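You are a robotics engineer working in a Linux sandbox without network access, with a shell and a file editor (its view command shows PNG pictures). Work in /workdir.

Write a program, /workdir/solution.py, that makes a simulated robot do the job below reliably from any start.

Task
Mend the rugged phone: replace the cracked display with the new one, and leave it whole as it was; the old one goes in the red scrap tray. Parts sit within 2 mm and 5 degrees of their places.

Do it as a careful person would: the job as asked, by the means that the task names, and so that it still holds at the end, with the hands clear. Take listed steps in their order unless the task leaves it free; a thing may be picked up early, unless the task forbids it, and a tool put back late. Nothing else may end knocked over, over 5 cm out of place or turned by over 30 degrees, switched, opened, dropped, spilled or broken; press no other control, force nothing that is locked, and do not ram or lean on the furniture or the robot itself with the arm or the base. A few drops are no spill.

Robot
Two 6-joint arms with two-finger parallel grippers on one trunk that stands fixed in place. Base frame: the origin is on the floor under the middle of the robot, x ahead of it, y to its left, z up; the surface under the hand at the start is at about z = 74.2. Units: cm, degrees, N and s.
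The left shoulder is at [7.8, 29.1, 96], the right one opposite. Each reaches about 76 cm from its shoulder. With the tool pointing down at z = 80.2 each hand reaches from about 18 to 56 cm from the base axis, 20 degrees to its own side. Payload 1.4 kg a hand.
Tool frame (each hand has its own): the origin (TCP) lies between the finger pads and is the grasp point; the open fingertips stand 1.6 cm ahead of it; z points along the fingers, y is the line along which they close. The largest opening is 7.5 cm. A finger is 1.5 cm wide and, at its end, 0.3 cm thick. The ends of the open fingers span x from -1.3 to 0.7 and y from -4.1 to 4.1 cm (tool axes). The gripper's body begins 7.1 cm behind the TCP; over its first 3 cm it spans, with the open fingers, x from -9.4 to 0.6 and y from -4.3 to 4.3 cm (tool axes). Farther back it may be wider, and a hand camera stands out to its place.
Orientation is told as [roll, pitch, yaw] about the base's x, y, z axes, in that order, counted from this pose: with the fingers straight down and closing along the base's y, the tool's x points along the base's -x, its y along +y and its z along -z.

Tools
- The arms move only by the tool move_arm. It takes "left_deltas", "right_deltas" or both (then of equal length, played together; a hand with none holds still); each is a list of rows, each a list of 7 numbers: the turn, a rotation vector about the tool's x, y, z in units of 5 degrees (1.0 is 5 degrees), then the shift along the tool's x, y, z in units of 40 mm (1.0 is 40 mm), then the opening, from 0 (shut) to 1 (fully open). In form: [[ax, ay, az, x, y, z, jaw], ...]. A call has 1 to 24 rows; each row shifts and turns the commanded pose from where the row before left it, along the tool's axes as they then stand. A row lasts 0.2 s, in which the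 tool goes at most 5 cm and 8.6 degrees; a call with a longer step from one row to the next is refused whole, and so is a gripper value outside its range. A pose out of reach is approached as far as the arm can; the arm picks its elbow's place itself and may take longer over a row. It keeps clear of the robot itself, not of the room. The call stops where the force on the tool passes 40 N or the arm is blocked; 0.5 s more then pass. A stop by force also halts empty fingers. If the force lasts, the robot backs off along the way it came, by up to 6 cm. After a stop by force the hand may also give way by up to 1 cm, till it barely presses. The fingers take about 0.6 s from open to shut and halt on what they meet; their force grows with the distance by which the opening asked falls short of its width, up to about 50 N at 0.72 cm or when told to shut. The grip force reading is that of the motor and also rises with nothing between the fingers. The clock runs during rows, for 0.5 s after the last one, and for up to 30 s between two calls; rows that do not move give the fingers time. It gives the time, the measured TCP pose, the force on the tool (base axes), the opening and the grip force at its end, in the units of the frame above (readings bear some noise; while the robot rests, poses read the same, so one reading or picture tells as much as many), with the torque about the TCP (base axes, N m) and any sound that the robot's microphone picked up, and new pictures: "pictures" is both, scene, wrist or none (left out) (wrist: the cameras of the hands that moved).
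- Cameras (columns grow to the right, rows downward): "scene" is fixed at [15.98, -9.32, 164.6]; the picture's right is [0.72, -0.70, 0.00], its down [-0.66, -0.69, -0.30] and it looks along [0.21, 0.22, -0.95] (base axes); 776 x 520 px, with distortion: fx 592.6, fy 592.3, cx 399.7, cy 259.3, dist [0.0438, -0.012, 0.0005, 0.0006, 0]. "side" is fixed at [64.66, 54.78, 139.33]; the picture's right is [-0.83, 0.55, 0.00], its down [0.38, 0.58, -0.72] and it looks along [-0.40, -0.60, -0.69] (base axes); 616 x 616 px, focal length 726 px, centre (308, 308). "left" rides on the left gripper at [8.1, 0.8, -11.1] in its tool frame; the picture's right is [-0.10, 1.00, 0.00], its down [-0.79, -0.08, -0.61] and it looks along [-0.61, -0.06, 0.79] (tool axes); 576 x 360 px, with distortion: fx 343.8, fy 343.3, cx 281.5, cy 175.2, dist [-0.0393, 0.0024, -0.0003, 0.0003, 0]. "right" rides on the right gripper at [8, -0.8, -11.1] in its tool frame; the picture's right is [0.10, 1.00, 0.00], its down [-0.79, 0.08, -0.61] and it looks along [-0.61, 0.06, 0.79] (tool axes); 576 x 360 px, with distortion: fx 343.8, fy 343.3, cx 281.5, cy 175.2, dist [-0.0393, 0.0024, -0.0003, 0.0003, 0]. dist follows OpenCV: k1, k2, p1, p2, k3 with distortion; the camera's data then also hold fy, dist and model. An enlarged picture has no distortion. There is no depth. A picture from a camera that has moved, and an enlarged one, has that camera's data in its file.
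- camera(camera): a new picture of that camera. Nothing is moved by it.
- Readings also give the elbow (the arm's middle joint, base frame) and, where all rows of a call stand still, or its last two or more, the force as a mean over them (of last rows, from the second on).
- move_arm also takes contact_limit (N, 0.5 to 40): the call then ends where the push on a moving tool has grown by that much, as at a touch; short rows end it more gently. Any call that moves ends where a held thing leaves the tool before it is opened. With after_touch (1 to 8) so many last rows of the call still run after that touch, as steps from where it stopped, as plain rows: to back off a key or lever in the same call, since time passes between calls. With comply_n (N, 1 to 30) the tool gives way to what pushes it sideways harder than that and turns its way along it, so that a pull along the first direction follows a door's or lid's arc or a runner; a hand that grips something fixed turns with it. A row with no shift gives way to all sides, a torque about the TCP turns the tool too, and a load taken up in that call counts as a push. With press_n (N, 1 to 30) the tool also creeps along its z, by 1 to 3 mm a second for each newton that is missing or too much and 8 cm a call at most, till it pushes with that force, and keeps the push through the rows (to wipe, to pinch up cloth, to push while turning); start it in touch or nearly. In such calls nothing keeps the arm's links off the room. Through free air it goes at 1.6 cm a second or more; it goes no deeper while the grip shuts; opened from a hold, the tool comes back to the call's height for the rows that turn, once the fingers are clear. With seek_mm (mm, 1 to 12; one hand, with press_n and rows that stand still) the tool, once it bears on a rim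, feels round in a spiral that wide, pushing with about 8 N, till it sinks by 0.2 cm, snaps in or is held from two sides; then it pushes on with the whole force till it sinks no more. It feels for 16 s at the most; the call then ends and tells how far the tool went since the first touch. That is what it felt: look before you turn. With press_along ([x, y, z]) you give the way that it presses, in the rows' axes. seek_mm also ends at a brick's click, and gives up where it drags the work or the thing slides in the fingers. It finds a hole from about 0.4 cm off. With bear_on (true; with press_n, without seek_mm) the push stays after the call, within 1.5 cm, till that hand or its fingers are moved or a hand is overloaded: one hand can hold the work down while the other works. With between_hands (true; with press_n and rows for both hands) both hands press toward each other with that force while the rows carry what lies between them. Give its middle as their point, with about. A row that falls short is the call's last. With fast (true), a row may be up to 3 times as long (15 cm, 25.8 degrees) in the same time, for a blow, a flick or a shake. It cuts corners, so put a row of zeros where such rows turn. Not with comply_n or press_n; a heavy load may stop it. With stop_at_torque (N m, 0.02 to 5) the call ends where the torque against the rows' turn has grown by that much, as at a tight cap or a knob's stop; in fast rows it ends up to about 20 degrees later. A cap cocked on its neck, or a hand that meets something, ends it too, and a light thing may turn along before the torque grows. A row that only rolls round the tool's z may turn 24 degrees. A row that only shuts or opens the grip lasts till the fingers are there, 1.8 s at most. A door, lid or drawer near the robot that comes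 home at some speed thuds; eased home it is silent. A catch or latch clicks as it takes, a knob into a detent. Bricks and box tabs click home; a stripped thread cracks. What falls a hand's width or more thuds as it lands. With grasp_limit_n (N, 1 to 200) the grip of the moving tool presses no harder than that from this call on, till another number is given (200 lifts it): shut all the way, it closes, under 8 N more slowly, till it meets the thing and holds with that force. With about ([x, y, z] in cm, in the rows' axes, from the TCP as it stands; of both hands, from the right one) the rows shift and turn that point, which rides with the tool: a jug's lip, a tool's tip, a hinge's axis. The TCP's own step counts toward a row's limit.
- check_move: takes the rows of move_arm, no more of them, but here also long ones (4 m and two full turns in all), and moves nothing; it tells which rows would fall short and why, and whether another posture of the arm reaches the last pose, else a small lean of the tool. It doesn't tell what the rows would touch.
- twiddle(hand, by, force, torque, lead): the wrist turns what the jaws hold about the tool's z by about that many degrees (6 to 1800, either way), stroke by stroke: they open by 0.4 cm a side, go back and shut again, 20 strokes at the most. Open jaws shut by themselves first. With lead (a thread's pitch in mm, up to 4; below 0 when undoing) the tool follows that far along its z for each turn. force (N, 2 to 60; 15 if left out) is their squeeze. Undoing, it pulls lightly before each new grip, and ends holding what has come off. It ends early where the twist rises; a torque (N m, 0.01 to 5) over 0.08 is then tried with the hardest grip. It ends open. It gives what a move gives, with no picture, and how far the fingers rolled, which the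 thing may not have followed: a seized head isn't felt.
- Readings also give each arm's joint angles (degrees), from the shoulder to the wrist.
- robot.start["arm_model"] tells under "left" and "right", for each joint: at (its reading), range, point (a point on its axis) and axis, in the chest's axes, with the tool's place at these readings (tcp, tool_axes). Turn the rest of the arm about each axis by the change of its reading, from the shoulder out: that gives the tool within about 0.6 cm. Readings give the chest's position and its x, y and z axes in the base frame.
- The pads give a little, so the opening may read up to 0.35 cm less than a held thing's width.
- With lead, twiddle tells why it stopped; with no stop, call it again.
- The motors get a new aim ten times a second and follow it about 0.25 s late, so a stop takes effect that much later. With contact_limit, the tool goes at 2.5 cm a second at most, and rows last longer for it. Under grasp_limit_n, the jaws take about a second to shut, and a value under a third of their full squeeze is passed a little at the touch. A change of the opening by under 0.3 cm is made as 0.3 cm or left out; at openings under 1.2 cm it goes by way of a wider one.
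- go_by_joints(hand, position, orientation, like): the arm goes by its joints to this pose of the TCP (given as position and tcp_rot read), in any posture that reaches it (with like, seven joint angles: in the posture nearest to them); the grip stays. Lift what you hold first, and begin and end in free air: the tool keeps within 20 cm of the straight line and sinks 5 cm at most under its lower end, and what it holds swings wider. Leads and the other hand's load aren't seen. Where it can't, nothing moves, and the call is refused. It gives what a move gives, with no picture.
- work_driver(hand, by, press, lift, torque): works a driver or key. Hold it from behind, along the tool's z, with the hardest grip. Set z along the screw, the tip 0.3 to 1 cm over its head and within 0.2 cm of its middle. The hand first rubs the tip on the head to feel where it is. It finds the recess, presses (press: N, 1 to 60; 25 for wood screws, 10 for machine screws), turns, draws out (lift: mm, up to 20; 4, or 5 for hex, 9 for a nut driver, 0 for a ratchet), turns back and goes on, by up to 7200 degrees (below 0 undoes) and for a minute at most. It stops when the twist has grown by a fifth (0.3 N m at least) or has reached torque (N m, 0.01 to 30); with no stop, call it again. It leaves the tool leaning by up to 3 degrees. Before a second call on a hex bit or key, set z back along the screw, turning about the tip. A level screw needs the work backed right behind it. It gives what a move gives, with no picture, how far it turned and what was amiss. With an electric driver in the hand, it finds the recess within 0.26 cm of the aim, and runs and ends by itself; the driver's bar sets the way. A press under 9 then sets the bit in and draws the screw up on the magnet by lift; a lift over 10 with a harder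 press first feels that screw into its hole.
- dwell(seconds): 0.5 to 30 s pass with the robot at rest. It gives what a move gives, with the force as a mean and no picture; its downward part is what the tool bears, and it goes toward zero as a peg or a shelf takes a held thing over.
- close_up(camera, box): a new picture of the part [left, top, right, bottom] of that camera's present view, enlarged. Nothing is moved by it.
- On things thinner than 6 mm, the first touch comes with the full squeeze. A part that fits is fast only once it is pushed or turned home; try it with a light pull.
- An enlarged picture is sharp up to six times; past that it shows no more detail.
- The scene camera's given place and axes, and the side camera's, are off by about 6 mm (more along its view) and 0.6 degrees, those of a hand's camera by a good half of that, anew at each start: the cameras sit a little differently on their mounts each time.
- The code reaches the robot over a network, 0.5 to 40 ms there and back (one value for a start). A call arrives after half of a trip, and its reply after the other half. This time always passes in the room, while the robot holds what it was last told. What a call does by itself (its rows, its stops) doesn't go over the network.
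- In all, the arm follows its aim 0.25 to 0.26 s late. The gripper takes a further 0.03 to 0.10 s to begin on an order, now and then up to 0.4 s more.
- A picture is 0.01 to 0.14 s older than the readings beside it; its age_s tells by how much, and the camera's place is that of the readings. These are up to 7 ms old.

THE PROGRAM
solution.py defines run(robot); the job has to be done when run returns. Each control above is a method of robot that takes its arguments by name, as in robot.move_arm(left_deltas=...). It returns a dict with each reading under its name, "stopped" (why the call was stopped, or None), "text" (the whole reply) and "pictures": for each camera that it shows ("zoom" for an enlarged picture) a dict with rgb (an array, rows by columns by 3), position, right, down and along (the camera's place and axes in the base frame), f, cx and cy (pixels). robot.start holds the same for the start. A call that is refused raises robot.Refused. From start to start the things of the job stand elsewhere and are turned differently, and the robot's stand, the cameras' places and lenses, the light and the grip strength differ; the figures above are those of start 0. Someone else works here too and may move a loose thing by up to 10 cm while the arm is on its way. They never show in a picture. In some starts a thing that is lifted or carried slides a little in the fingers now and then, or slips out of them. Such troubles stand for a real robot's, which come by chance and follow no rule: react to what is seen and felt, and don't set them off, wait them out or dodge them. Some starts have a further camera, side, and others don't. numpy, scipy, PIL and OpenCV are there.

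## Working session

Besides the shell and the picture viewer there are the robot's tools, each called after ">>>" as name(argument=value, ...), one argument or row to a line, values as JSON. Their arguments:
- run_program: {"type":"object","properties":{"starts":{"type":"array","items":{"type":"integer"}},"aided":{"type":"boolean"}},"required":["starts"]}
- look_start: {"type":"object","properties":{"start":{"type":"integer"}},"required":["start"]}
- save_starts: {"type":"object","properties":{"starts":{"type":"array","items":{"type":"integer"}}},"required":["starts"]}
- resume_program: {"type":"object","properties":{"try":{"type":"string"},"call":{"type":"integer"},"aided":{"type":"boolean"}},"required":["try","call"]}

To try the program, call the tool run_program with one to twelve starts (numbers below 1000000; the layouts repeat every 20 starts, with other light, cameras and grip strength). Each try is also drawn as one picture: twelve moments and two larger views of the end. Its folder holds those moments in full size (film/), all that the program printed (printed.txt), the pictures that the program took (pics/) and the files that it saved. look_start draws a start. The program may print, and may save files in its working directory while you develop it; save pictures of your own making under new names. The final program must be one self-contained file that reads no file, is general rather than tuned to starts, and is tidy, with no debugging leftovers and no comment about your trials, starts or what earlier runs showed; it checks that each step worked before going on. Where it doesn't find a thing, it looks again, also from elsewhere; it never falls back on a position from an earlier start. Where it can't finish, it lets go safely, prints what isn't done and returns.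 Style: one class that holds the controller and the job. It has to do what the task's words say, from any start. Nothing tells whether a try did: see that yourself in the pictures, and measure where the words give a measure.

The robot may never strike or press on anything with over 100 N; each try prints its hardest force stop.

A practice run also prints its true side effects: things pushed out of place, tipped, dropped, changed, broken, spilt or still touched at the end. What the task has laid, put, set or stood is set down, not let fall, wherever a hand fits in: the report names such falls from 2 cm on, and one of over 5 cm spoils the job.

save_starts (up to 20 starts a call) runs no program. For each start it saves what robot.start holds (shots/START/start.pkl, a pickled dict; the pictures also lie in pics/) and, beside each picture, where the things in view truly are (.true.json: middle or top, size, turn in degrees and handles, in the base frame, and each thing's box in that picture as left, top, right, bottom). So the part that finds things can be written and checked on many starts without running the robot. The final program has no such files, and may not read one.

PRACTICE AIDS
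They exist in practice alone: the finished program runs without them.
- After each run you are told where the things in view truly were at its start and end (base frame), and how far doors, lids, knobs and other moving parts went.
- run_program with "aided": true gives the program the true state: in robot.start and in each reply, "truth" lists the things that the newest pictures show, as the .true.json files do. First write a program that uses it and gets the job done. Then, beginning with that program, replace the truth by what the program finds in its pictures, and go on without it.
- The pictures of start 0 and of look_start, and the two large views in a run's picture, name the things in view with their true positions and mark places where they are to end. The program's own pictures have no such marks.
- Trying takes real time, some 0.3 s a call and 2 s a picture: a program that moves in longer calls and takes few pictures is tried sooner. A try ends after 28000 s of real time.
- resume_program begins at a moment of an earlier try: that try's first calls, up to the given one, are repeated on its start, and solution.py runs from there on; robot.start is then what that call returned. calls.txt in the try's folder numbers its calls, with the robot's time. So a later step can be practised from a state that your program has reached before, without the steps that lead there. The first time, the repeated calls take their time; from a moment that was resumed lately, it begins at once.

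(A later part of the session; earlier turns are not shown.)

```bash
cd /workdir; cat dev/p1.py
```

```text
"""Replace the cracked display of a rugged phone.

The left hand takes the phone apart and builds it up again. The right hand holds the phone down
while the snap fits are pulled off, and lays the old display in the scrap tray. Every grasp and
every fit is steered by matching the parts' edges in the hand camera's pictures.
Units are cm, degrees and N. A pose is a 4 x 4 matrix.
"""
import itertools

import cv2
import numpy as np
from scipy.ndimage import maximum_filter1d
from scipy.optimize import differential_evolution, linprog
from scipy.spatial import ConvexHull
from scipy.spatial.transform import Rotation


# ---------------------------------------------------------------- geometry

DOWN = np.diag([-1., 1., -1.])      # the tool's axes with the fingers straight down


def pose(place=(0, 0, 0), axes=None):
    T = np.eye(4)
    T[:3, 3] = place
    if axes is not None:
        T[:3, :3] = axes
    return T


def turn(x=0., y=0., z=0.):
    return Rotation.from_euler('xyz', [x, y, z], degrees=True).as_matrix()


def rise(height):
    return pose([0, 0, height])


def inv(T):
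    return pose(-T[:3, :3].T @ T[:3, 3], T[:3, :3].T)


def apply(T, points):
    return np.asarray(points) @ T[:3, :3].T + T[:3, 3]


def twist(v):
    return pose(v[:3], Rotation.from_rotvec(v[3:], degrees=True).as_matrix())


def gap(A, B):
    """The shift and the rotation vector that lead from pose B to pose A."""
    turned = Rotation.from_matrix(A[:3, :3] @ B[:3, :3].T).as_rotvec(degrees=True)
    return np.r_[A[:3, 3] - B[:3, 3], turned]


def stepped(T, v):
    return pose(T[:3, 3] + v[:3], twist(v)[:3, :3] @ T[:3, :3])


def between(A, B, step, angle):
    """Evenly spaced poses from just after A up to B."""
    v = gap(B, A)
    count = max(1, int(np.ceil(max(np.linalg.norm(v[:3]) / step, np.linalg.norm(v[3:]) / angle))))
    return [stepped(A, v * (i + 1) / count) for i in range(count)]


def heading(T):
    return np.degrees(np.arctan2(-T[0, 1], T[1, 1]))


def flat(x, y, z, yaw):
    return pose([x, y, z], turn(z=yaw))


def corners(x, y, z):
    return np.array(list(itertools.product(x, y, z)), float)


def sphere(count):
    """Directions spread evenly over a sphere, and the six along the axes."""
    z, angle = np.linspace(-1, 1, count), np.arange(count) * np.pi * (3 - 5 ** .5)
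    return np.r_[np.c_[np.sqrt(1 - z ** 2) * np.cos(angle), np.sqrt(1 - z ** 2) * np.sin(angle), z], np.eye(3), -np.eye(3)]


DIRECTIONS = sphere(1500).astype(np.float32)


def extents(T, pieces):
    """Where each convex piece begins and ends along each of the directions."""
    along = [apply(T, piece).astype(np.float32) @ DIRECTIONS.T for piece in pieces]
    return np.array([(a.min(0), a.max(0)) for a in along])


def clearance(these, those):
    """The narrowest gap between two sets of pieces, given by their extents."""
    return (those[:, None, 0] - these[None, :, 1]).max(2).min()


# ---------------------------------------------------------------- the arms

JOINTS = [0, 1, 3, 4, 5, 6]                         # the six joints among the seven readings
STIFFNESS = np.array([80., 80, 80, 10, 10, 10])     # N m per radian
BACKLASH = np.array([.1, 0, 0, .07, .09, .12])      # degrees by which a link trails its motor
FRICTION = [[.46, 1.35, .85, .66, .66, .6],         # degrees by which a joint trails, going up
            [.46, 1.85, 1.1, .68, .72, .62]]        # and going down


def arm_model(start, hand):
    model = start['arm_model'][hand]
    chest = pose(start['chest position'], np.array(start['chest axes']).T)
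    axis = np.array(model['axis'])[JOINTS] @ chest[:3, :3].T
    tool = pose(model['tcp'], Rotation.from_matrix(np.array(model['tool_axes']).T).as_matrix())
    return dict(at=np.array(model['at'])[JOINTS], range=np.array(model['range'])[JOINTS],
                point=apply(chest, np.array(model['point'])[JOINTS]),
                axis=axis / np.linalg.norm(axis, axis=1)[:, None], tool=chest @ tool)


def chain(arm, q):
    """The tool's pose, and a point on each joint's axis and its direction."""
    turns = Rotation.from_rotvec(arm['axis'] * (q - arm['at'])[:, None], degrees=True).as_matrix()
    T, points, axes = np.eye(4), [], []
    for point, axis, R in zip(arm['point'], arm['axis'], turns):
        points.append(apply(T, point))
        axes.append(T[:3, :3] @ axis)
        T = T @ pose(point - R @ point, R)
    return T @ arm['tool'], np.array(points), np.array(axes)


def forward(arm, q):
    return chain(arm, q)[0]


def jacobian(arm, q):
    T, points, axes = chain(arm, q)
    return np.vstack([np.radians(np.cross(axes, T[:3, 3] - points)).T, axes.T])


def inverse(arm, T, q):
    """Joint angles near q that give the pose T, or None."""
    q = np.array(q, float)
    for _ in range(25):
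        error = gap(T, forward(arm, q))
        if np.abs(error).max() < 1e-3:
            return q
        J = jacobian(arm, q)
        step = np.linalg.solve(J.T @ J + 1e-5 * np.eye(6), J.T @ error)
        q += step * min(1, 25 / np.abs(step).max())
        q[2] = max(q[2], 15)
    return None


def posture(arm, T):
    """The elbow-up joint angles that give the pose T, or None if a joint would be near its end."""
    wrist = apply(T, [-4.4, 0, -16.6]) - arm['point'][0]
    swing = -np.degrees(np.arctan2(wrist[1], wrist[0]))
    q = inverse(arm, T, [swing, 40, 85, 45, 90, 0])
    if q is None:
        return None
    q[5] = (q[5] + 180) % 360 - 180
    inside = (q > arm['range'][:, 0] + 5) & (q < arm['range'][:, 1] - 5)
    return q if inside.all() and q[2] > 35 else None


def pushing(arm, q, force):
    """The commanded pose that makes the soft joints, standing at q, push with this force."""
    torque = np.degrees(jacobian(arm, q)[:3].T @ force) / 100
    return forward(arm, q + np.degrees(torque / STIFFNESS))


# ---------------------------------------------------------------- what the things look like

# Colour, and how much darker and brighter than that it may appear next to its neighbours.
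MATERIALS = dict(
    mat=((118, 138, 120), .7, 1.05), blue=((38, 61, 102), .65, 1.2), yellow=((148, 151, 44), .55, 1.1),
    orange=((203, 97, 28), .4, 1.1), grey=((88, 90, 88), .55, 1.4), black=((22, 22, 22), .5, 1.5),
    glass=((16, 16, 16), .4, 14), metal=((130, 132, 130), .45, 1.8), deck=((95, 96, 94), .8, 1.3),
    cell=((52, 52, 52), .8, 1.15), board=((30, 88, 48), .7, 1.2), red=((150, 52, 48), .5, 1.3),
    finger=((42, 42, 42), .6, 1.2), shade=((118, 138, 120), .35, 1.2))
NAMES = list(MATERIALS)
MAT, SHADE, METAL, BLACK, GLASS, FINGER = map(NAMES.index, ('mat', 'shade', 'metal', 'black', 'glass', 'finger'))


def tones(rgb):
    """Brightness, red against green and yellow against blue, on a log scale."""
    r, g, b = np.moveaxis(np.log(np.asarray(rgb, np.float32) + 14), -1, 0)
    return np.stack([(r + g + b) / 5, r - g, (r + g) / 2 - b], -1)


TONE = tones([colour for colour, _, _ in MATERIALS.values()])
BRIGHTNESS = tones([[np.multiply(colour, k) for k in span] for colour, *span in MATERIALS.values()])[..., 0]


def block(material, x, y, z, radius=0., edges=True, step=.22):
    """An upright block with rounded corners: its bounding planes and points along its edges."""
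    middle = np.array([np.mean(x), np.mean(y), np.mean(z)])
    core = np.array([np.ptp(x), np.ptp(y), np.ptp(z)]) / 2 - [radius, radius, 0]
    around = np.arange(16) * np.pi / 8
    normals = np.r_[np.c_[np.cos(around), np.sin(around), 0 * around], [[0, 0, 1], [0, 0, -1]]]
    offsets = normals @ middle + np.abs(normals) @ core + radius * (normals[:, 2] == 0)
    points, tangents = [], []
    for k in range(4 if edges else 0):
        out = turn(z=90 * k)[:, 0].round()
        along = np.array([-out[1], out[0], 0])
        depth, half = abs(out @ core), abs(along @ core)
        count = int(2 * half / step)
        rim = [(out * (depth + radius) + along * half * (2 * (i + .5) / count - 1), out) for i in range(count)]
        count = int(np.ceil(2.4 * radius / step))
        for angle in (np.arange(count) + .5) / max(count, 1) * np.pi / 2:
            normal = out * np.cos(angle) + along * np.sin(angle)
            rim.append((out * depth + along * half + normal * radius, normal))
        for (point, normal), level in itertools.product(rim, (core[2], -core[2])[:1 + (core[2] > .03)]):
            points.append(middle + point + [0, 0, level])
            tangents.append([-normal[1], normal[0], 0])
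    return dict(material=NAMES.index(material), normals=normals, offsets=offsets, corners=corners(x, y, z),
                points=np.reshape(points, (-1, 3)), tangents=np.reshape(tangents, (-1, 3)))


def lump(material, points):
    """A convex body that hides what lies behind it."""
    planes = np.resize(np.unique(ConvexHull(points).equations.round(5), axis=0), (18, 4))
    return dict(material=NAMES.index(material), normals=planes[:, :3], offsets=-planes[:, 3], corners=points,
                points=np.zeros((0, 3)), tangents=np.zeros((0, 3)))


def span(half):
    return -half, half


def fixture_shape():
    shape = [block('blue', span(9.18), span(4.535), (0, .83), .79),
             block('black', span(5.2), span(1.9), (.83, 1.4), edges=False),
             lump('yellow', [[x, y, z] for x, y in ((7.5, -1.1), (7.5, 1.1), (8.9, 0)) for z in (.7, .85)])]
    for a, b in itertools.product((1, -1), repeat=2):
        shape += [block('black', (a * 5.75, a * 7.73), (b * 2.955, b * 3.38), (.83, 1.81)),
                  block('black', (a * 7.29, a * 7.73), (b * 1.18, b * 3.38), (.83, 1.81)),
                  block('metal', (a * 8.29, a * 8.89), (b * 3.645, b * 4.245), (.88, .92), .3, step=.15)]
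    return shape


def body_shape():
    shape = [block('black', span(7.2), span(2.845), (1.39, 2.42), .5),
             block('deck', span(7.2), span(2.845), (2.42, 2.43), .5),
             block('cell', (-4.5, 1.38), span(2.), (2.43, 2.44), .3),
             block('board', (2.08, 4.59), span(2.), (2.43, 2.44), .2),
             block('orange', (5.21, 5.62), span(1.72), (2.43, 2.44))]
    for a in (1, -1):
        shape += [block('black', (a * 5.69, a * 6.555), span(2.4), (2.43, 2.55)),
                  block('black', span(4.98), (a * 2.52, a * 2.665), (2.43, 2.56))]
        shape += [block('metal', (a * 5.85, a * 6.15), (b * 1.45, b * 1.75), (2.55, 2.86), .15, edges=False)
                  for b in (1, -1)]
    return shape


def display_shape(dark=0):
    """Its polished sides may mirror something dark, up to so far from its middle."""
    shape = [block('metal', span(5.19), span(2.475), (0, .45), .3, edges=False),
             block('glass', span(5.19), span(2.48), (.45, .47), .3),
             block('orange', (5, 5.65), span(1.72), (0, .08)),
             block('metal', (-5.65, -5), span(1.72), (0, .08))]
    return shape + [block('glass', span(dark), span(2.48), (0, .45), .1, edges=dark > 5)] * bool(dark)


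def bracket_shape(mirrored, holes):
    """Its polished sides mirror what lies beside it."""
    shape = [block('metal', span(.517), span(2.185), (0 if mirrored == 'metal' else .37, .39), step=.15),
             block('metal', span(.515), span(2.18), (0, .37), edges=False),
             block(mirrored, span(.517), span(1.72 if mirrored == 'orange' else 2.185), (0, .37), edges=False)]
    return shape + [block(holes, span(.205), (b * 1.385, b * 1.795), (.39, .4), .205, step=.12) for b in (1, -1)]


def bezel_shape():
    shape = []
    for a in (1, -1):
        shape += [block('yellow', span(6.7), (a * 2.29, a * 3.005), (.66, .68)),
                  block('yellow', span(6.7), (a * 2.72, a * 3.005), (0, .66)),
                  block('yellow', (a * 4.98, a * 6.7), span(2.5), (.66, .68)),
                  block('yellow', (a * 6.2, a * 7.2), span(3.005), (0, .68), .5),
                  block('black', (a * 5.36, a * 5.52), span(.8), (.68, .7), edges=False)]
    return shape


def bumper_shape(material, end):
    return [block(material, span(.835), span(3.275), (.98, 1.33), .18),
            block(material, (end * .6, end * .86), span(3.065), (0, .98))] + [
        block(material, (-end * .85, end * .86), (b * 3.065, b * 3.305), (0, .98)) for b in (1, -1)]


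def tray_shape():
    shape = [block('red', span(8.), span(5.5), (0, .4), .9)]
    for a in (1, -1):
        shape += [block('red', span(7.4), (a * 5.2, a * 5.5), (.4, 2.4)),
                  block('red', (a * 7.7, a * 8.), span(4.9), (.4, 2.4))]
    return shape


def rest_shape():
    return [block('black', span(3.4), span(2.), (0, 1.1), edges=False)]


def hand_pieces(hand, opening, margin=0.):
    """The corners of the convex pieces of a hand: fingers from the tips up, body, wrist and camera."""
    levels = [(1.6 + margin, -.45, .3), (.2, -1.75, .65), (-2, -3.7, 1.6), (-5.2, -6.2, 2.6), (-6.2, -9.4, 3.5),
              (-7.3, -9.4, 3.5)]
    pieces = [np.array([[x, side * y, z] for z, back, thick in pair for x in (back - margin, .65 + margin)
                        for y in (opening / 2 - margin, opening / 2 + thick + margin)])
              for pair in zip(levels, levels[1:]) for side in (1, -1)]
    side = 1 if hand == 'left' else -1
    camera = pose([8.1, .8 * side, -11.1], turn(y=-37.6))
    return pieces + [corners((-9.4 - margin, .65 + margin), span(4.3 + margin), (-10.1, -7.1 + margin)),
                     corners((-7.4, -1.4), span(3), (-22, -10)),
                     apply(camera, corners(span(1.3), span(1.3), (-2.6, -.4)))]


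def hand_shape(hand, opening, margin):
    return [lump('finger', piece) for piece in hand_pieces(hand, opening, margin)]


def finger_outline(opening):
    """Points along the fingers' outline as the hand camera sees it, and their tangents."""
    lines = [((-1.711, .006, .2), (-.504, .016, 1.618), 8), ((-.504, .016, 1.618), (.6, .016, 1.608), 8),
             ((.62, .14, 1.6), (.62, .22, 1.6), 4), ((.65, .271, 1.55), (.65, .55, 0), 12)]
    points, tangents = [], []
    for side, (a, b, count) in itertools.product((1, -1), lines):
        a, b = (np.add(end, [0, opening / 2, 0]) * [1, side, 1] for end in (a, b))
        points += list(np.linspace(a + .12 * (b - a), b - .12 * (b - a), count))
        tangents += [(a - b) * side] * count
    return np.array(points), np.array(tangents)


# ---------------------------------------------------------------- matching edges in a picture

def make_view(picture):
    """A picture without distortion, with its camera's data."""
    rgb, f = picture['rgb'], picture['f']
    centre = np.array([picture['cx'], picture['cy']]) - .5
    if 'dist' in picture:
        lens = [np.array([[f, 0, centre[0]], [0, fy, centre[1]], [0, 0, 1]]) for fy in (picture['fy'], f)]
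        rgb = cv2.undistort(rgb, lens[0], np.array(picture['dist']), None, lens[1])
    axes = Rotation.from_matrix(np.c_[picture['right'], picture['down'], picture['along']]).as_matrix()
    return dict(rgb=rgb.astype(np.float32), f=f, centre=centre, size=np.array(rgb.shape[1::-1]),
                pose=pose(picture['position'], axes))


def pixels(view, points):
    return points[..., :2] / np.maximum(points[..., 2:], 1e-3) * view['f'] + view['centre']


def read_at(image, uv):
    uv = uv.astype(np.float32)
    return cv2.remap(image, uv[..., 0], uv[..., 1], cv2.INTER_LINEAR, borderMode=cv2.BORDER_REPLICATE)


def placed(scene, name):
    """The pose of a node of a scene in the frame of the scene's root."""
    return placed(scene, scene[name]['on']) @ scene[name]['pose'] if name in scene else np.eye(4)


def cast(view, scene, uv):
    """The depth and the material of what each pixel shows; the mat where it shows nothing else."""
    depth, material = np.full(len(uv), 1e3), np.zeros(len(uv), int)
    for name in [name for name, node in scene.items() if node.get('shape')]:
        T = placed(scene, name)
        outline = pixels(view, apply(T, np.concatenate([solid['corners'] for solid in scene[name]['shape']])))
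        near = np.flatnonzero(((uv > outline.min(0)) & (uv < outline.max(0))).all(1))
        rays = np.c_[(uv[near] - view['centre']) / view['f'], np.ones(len(near))].astype(np.float32)
        for solid in scene[name]['shape'] if len(near) else ():
            normals = solid['normals'] @ T[:3, :3].T
            slope = normals.astype(np.float32) @ rays.T + 1e-9
            reach = (solid['offsets'] + normals @ T[:3, 3]).astype(np.float32)[:, None] / slope
            enter, leave = np.where(slope < 0, reach, -1e3).max(0), np.where(slope > 0, reach, 1e3).min(0)
            hit = (0 < enter) & (enter < leave) & (enter < depth[near] - 1e-3)
            depth[near[hit]], material[near[hit]] = enter[hit], solid['material']
    return depth, material


def project_edges(view, T, points, tangents):
    uv = pixels(view, apply(T, points))
    along = pixels(view, apply(T, points + .01 * tangents)) - uv
    along /= np.linalg.norm(along, axis=1)[:, None] + 1e-9
    return dict(points=points, at=apply(T, points), uv=uv, normal=np.c_[-along[:, 1], along[:, 0]],
                lengthwise=np.abs(tangents[:, 0]) > np.abs(tangents[:, 1]))


def chosen(samples, keep):
    return {key: value[keep] for key, value in samples.items()}


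def visible_edges(view, scene, names, beyond=-5):
    """The points on these things' edges that show as a border between two materials,
    in the picture or so many pixels beyond it."""
    found = []
    for name in names:
        points, tangents = (np.concatenate([solid[key] for solid in scene[name]['shape']])
                            for key in ('points', 'tangents'))
        found.append(dict(project_edges(view, placed(scene, name), points, tangents),
                          name=np.full(len(points), name)))
    S = {key: np.concatenate([part[key] for part in found]) for key in found[0]}
    S = chosen(S, (S['at'][:, 2] > 1) & (S['uv'] > -beyond).all(1) & (S['uv'] < view['size'] + beyond).all(1))
    beside = S['uv'] + np.array([-3.5, -1, 1, 3.5])[:, None, None] * S['normal']
    depth, material = (a.reshape(4, -1) for a in cast(view, scene, beside.reshape(-1, 2)))
    S['a'], S['b'] = material[1], material[2]
    behind = (depth - S['at'][:, 2]) / (.08 + 4 * S['at'][:, 2] / view['f'])
    in_front = (np.abs(behind[1:3]) < 1).any(0) & (behind > -3).all(0)
    border = (material[0] == S['a']) & (S['a'] != S['b']) & (S['b'] == material[3])
    dark = np.isin(material, (BLACK, GLASS)).all(0)
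    return chosen(S, in_front & border & ~dark & (material != FINGER).all(0))


def by_tint(S):
    """The samples between metal and mat, which differ in tint but not reliably in brightness."""
    return ((np.minimum(S['a'], S['b']) == MAT) & (np.maximum(S['a'], S['b']) == METAL))[:, None, None]


def likeness(S, change):
    """How much each change of tone looks like the border between its sample's two materials."""
    a, b = S['a'][:, None], S['b'][:, None]
    change = np.where(by_tint(S), change * [0, 2, 1], change)
    expected = np.broadcast_to(TONE[b] - TONE[a], change.shape).copy()
    size = np.clip(np.linalg.norm(expected, axis=-1), .25, .6)
    expected[..., 0] = np.clip(change[..., 0], BRIGHTNESS[b, 0] - BRIGHTNESS[a, 1], BRIGHTNESS[b, 1] - BRIGHTNESS[a, 0])
    along = (change * expected).sum(-1) / (np.linalg.norm(expected, axis=-1) + 1e-3)
    cosine = along / (np.linalg.norm(change, axis=-1) + .01)
    return np.sqrt(np.clip(along / size, 0, 1.3)) * np.clip(cosine, 0, 1) ** 3


def find_edges(view, S, reach):
    """Search across each sample for its border; gives where it is and how good it looks."""
    if not len(S['uv']):
        return S['uv'], np.zeros(0)
    steps = np.arange(-reach - 4, reach + 4.01, .5)
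    line = S['uv'][:, None] + steps[:, None] * S['normal'][:, None]
    profile = sum(read_at(view['rgb'], line + k * S['normal'][:, None, ::-1] * [1, -1]) for k in (-1.5, 0, 1.5)) / 3
    tone = tones(profile)
    score = likeness(S, tone[:, 12:-4] - tone[:, 4:-12])
    best = (score * (1 - .35 * (steps[8:-8] / reach) ** 2)).argmax(1)
    rows = np.arange(len(best))
    quality = score[rows, best]
    profile = np.where(by_tint(S), 100 * tone * [0, 1, 0], profile)
    for _ in range(2):
        window = profile[rows[:, None], best[:, None] + np.arange(2, 15)]
        before, after = window[:, :2].mean(1, keepdims=True), window[:, -2:].mean(1, keepdims=True)
        share = ((window - before) * (after - before)).sum(2) / (((after - before) ** 2).sum(2) + 1e-3)
        offset = steps[best + 8] + (.5 - np.clip(share[:, 1:-1], -.2, 1.2)).sum(1) / 2
        best = np.clip(np.round((offset + reach) * 2).astype(int), 0, score.shape[1] - 1)
    return S['uv'] + offset[:, None] * S['normal'], quality


def find_shifts(view, S, axes, reach, scale=3):
    """The few shifts along the first two of these axes, up to reach, under which the samples match best.
    Lengthwise and crosswise edges count alike, however many there are of each."""
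    if not len(S['uv']):
        return []
    small = cv2.resize(view['rgb'], None, fx=1 / scale, fy=1 / scale, interpolation=cv2.INTER_AREA)
    small = cv2.GaussianBlur(tones(small), (0, 0), .7)
    step = max(scale * np.median(S['at'][:, 2]) / view['f'], reach / 30)
    grid = np.arange(-(reach // step), reach // step + 1) * step
    shifts = np.stack(np.meshgrid(grid, grid), -1).reshape(-1, 2) @ axes[:, :2].T
    groups = [np.flatnonzero(S['lengthwise'] == kind) for kind in (False, True)]
    S = chosen(S, np.concatenate([rows[::len(rows) // 80 + 1] for rows in groups]))
    uv = pixels(view, S['at'][:, None] + shifts)
    sides = [read_at(small, (uv + k * S['normal'][:, None] + .5) / scale - .5) for k in (-4, 4)]
    inside = ((uv > 0) & (uv < view['size'])).all(-1)
    score = np.where(inside, likeness(S, sides[1] - sides[0]), .2).mean(0)
    distance = np.linalg.norm(shifts, axis=1)
    score *= 1 - .15 * (distance / reach) ** 2
    best = []
    for _ in range(3):
        best.append(shifts[score.argmax()])
        score[np.linalg.norm(shifts - best[-1], axis=1) < 4 * step] = 0
    return best


def adjust(view, scene, priors, S, seen, quality, tolerance):
    """Move the scene's free nodes so that the samples fall on the borders seen; gives the misses."""
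    def carried_by(name, node):
        return name == node or name in scene and carried_by(scene[name]['on'], node)

    groups = {name: S['name'] == name for name in set(S['name'])}
    for _ in range(5):
        points = np.zeros_like(S['points'])
        for name, rows in groups.items():
            points[rows] = apply(placed(scene, name), S['points'][rows])
        miss = ((pixels(view, points) - seen) * S['normal']).sum(1)
        depth = points[:, 2:]
        slope = np.c_[S['normal'], -(S['normal'] * points[:, :2] / depth).sum(1)] * view['f'] / depth
        columns, drift = [], []
        for node, (start, spread) in priors.items():
            T = placed(scene, node)
            rows = np.isin(S['name'], [name for name in groups if carried_by(name, node)])
            lever = np.radians(np.cross(points - T[:3, 3], slope))
            columns.append(np.c_[slope @ T[:3, :3], lever @ T[:3, :3]] * rows[:, None])
            drift.append(gap(inv(start) @ scene[node]['pose'], np.eye(4)))
        J = np.hstack(columns)
        firmness = 1 / np.concatenate([spread for _, spread in priors.values()]) ** 2
        weight = (quality > .4) * quality / (1 + (miss / tolerance) ** 2) ** 2 / (1.5 * tolerance) ** 2
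        step = -np.linalg.solve(J.T @ (J * weight[:, None]) + np.diag(firmness),
                                J.T @ (weight * miss) + firmness * np.concatenate(drift))
        for node, v in zip(priors, step.reshape(-1, 6)):
            scene[node]['pose'] = scene[node]['pose'] @ twist(v)
    return miss


def track(view, scene, names, spreads, search=0):
    """Fit the nodes named in spreads, each within its six spreads, to the edges of the named things, which
    may be as far off as search. Gives the share of the edges that match, lengthwise and crosswise alike."""
    def restore(poses):
        for node in priors:
            scene[node]['pose'] = poses[node]

    def fit(start, shift, reaches):
        restore(start)
        if shift is not None:
            S = visible_edges(view, scene, names, 40 * search)
            adjust(view, scene, priors, S, pixels(view, S['at'] + shift), np.ones(len(S['uv'])), 8.)
        for reach in reaches:
            S = visible_edges(view, scene, names)
            seen, quality = find_edges(view, S, reach)
            miss = adjust(view, scene, priors, S, seen, quality, max(1., reach / 3))
        good = (quality > .4) & (np.abs(miss) < 1.3)
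        overall = good.sum() / max(len(good), 30)
        shares = [(good[kind].sum() + 6 * overall) / (kind.sum() + 6) for kind in (S['lengthwise'], ~S['lengthwise'])]
        return np.mean(shares), {node: scene[node]['pose'] for node in priors}

    def shifts(poses, reach):
        restore(poses)
        S = visible_edges(view, scene, names, 40 * search)
        planes = [np.eye(3)] * (reach > 2) + [placed(scene, names[0])[:3, :3]]
        return [(poses, shift, (12, 7, 4, 3)) for axes in planes for shift in find_shifts(view, S, axes, reach)]

    def beginnings():
        if search:
            yield from shifts(first, search)
        else:
            yield from ((first, None, reaches) for reaches in ((6, 4, 3), (12, 7, 4, 3)))
        yield from shifts(best[1], max(search, .6))

    priors = {node: (scene[node]['pose'], np.array(spread, float)) for node, spread in spreads.items()}
    first = {node: scene[node]['pose'] for node in priors}
    best = (0, first)
    for beginning in beginnings():
        best = max(best, fit(*beginning), key=lambda result: result[0])
        if best[0] > .88:
            break
    restore(best[1])
    return best[0]


# ---------------------------------------------------------------- the bench from above

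BENCH = 74.2                # the height of the mat
CELL = .2
GRID = np.stack(np.meshgrid(np.arange(12, 68, CELL), np.arange(-44, 56, CELL), indexing='ij'), -1)


def grown(mask, by):
    return cv2.dilate(mask.astype(np.uint8), np.ones((2 * round(by / CELL) + 1,) * 2)) > 0


def overhead(view, scene, height):
    """The tones of a picture on a level plane of the bench, relative to the mat's, and the materials
    that the scene would show there. What is out of the picture counts as hidden by a finger."""
    uv = pixels(view, apply(placed(scene, 'bench'), np.dstack([GRID, np.full(GRID.shape[:2], height)])))
    inside = ((uv > 3) & (uv < view['size'] - 4)).all(-1)
    known = np.full(inside.shape, FINGER)
    known[inside] = cast(view, scene, uv[inside])[1]
    known[grown(known == FINGER, .6)] = FINGER
    rgb = read_at(cv2.GaussianBlur(view['rgb'], (0, 0), .8), uv)
    tint = tones(rgb)[..., 1:]
    greenish = (known == MAT) & (np.linalg.norm(tint - TONE[MAT, 1:], axis=-1) < .2) & (rgb[..., 1] > 50)
    if greenish.sum() < 1000:
        return tones(rgb), np.full(inside.shape, FINGER)
    mat = greenish & (tint[..., 0] <= np.percentile(tint[greenish, 0], 20))
    for _ in range(3):
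        mat = greenish & (np.linalg.norm(tint - np.median(tint[mat], axis=0), axis=-1) < .07)
    return tones(rgb * np.array(MATERIALS['mat'][0]) / np.median(rgb[mat], axis=0)), known


def resemblance(tone, material):
    """How much each tone looks like a material, from 0 to 1."""
    tint = TONE[material, 1:]
    off_tint = np.linalg.norm(tone[..., 1:] - tint, axis=-1) / (.07 + .3 * max(0, np.linalg.norm(tint) - .2))
    off_light = (tone[..., 0] - np.clip(tone[..., 0], *BRIGHTNESS[material])) / .2
    return np.exp(-(off_tint ** 2 + off_light ** 2) / 2)


def from_above(things, radius):
    """The materials that these things show from above, ringed by mat; -1 elsewhere."""
    steps = np.arange(-round(radius / CELL), round(radius / CELL) + 1)
    uv = np.stack(np.meshgrid(steps, -steps, indexing='ij'), -1).reshape(-1, 2)
    scene = dict(things, bench=dict(on='camera', pose=pose([0, 0, 200], np.diag([1., -1, -1]))))
    depth, material = (a.reshape(len(steps), -1) for a in cast(dict(f=200 / CELL, centre=0), scene, uv))
    away = cv2.distanceTransform((depth >= 1e3).astype(np.uint8), cv2.DIST_L2, 3) * CELL
    return np.where((away == 0) | (away > .5) & (away < 1.5), material, -1).astype(np.float32)


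def best_places(template, tone, known):
    """The few places and headings, best first, at which the bench looks like the template
    rather than like what is known to be there, and like what is known all around."""
    expected = np.max([grown(known == m, .2) * resemblance(tone, {MAT: SHADE, GLASS: BLACK}.get(m, m))
                       for m in np.unique(known)], axis=0)
    materials = [m for m in np.unique(template).astype(int) if m >= 0 and (template == m).sum() > 20]
    looks = {m: expected if m == MAT else resemblance(tone, m) * (1 - .8 * expected) for m in materials}
    looks = {m: np.where(known == FINGER, .3, look).astype(np.float32) for m, look in looks.items()}
    weight = {m: np.sqrt((template == m).sum()) for m in materials if m != MAT}
    middle, yaws, scores = (len(template) - 1) / 2, np.arange(-90, 90, 7.5), []
    for yaw in yaws:
        turned = cv2.warpAffine(template, cv2.getRotationMatrix2D((middle, middle), yaw, 1), template.shape,
                                flags=cv2.INTER_NEAREST, borderValue=-1)
        mean = {m: cv2.filter2D(looks[m], -1, (turned == m) / np.float32((turned == m).sum()),
                                borderType=cv2.BORDER_CONSTANT) for m in materials}
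        scores.append(mean[MAT] ** 2 * sum(mean[m] * weight[m] for m in weight) / sum(weight.values()))
    best, score = np.argmax(scores, 0), np.max(scores, 0)
    found = []
    while score.max() > .12 and len(found) < 4:
        cell = np.unravel_index(score.argmax(), score.shape)
        found.append((*GRID[cell], yaws[best[cell]]))
        score[np.linalg.norm(GRID - GRID[cell], axis=-1) < 1 + middle * CELL / 4] = 0
    return found
```

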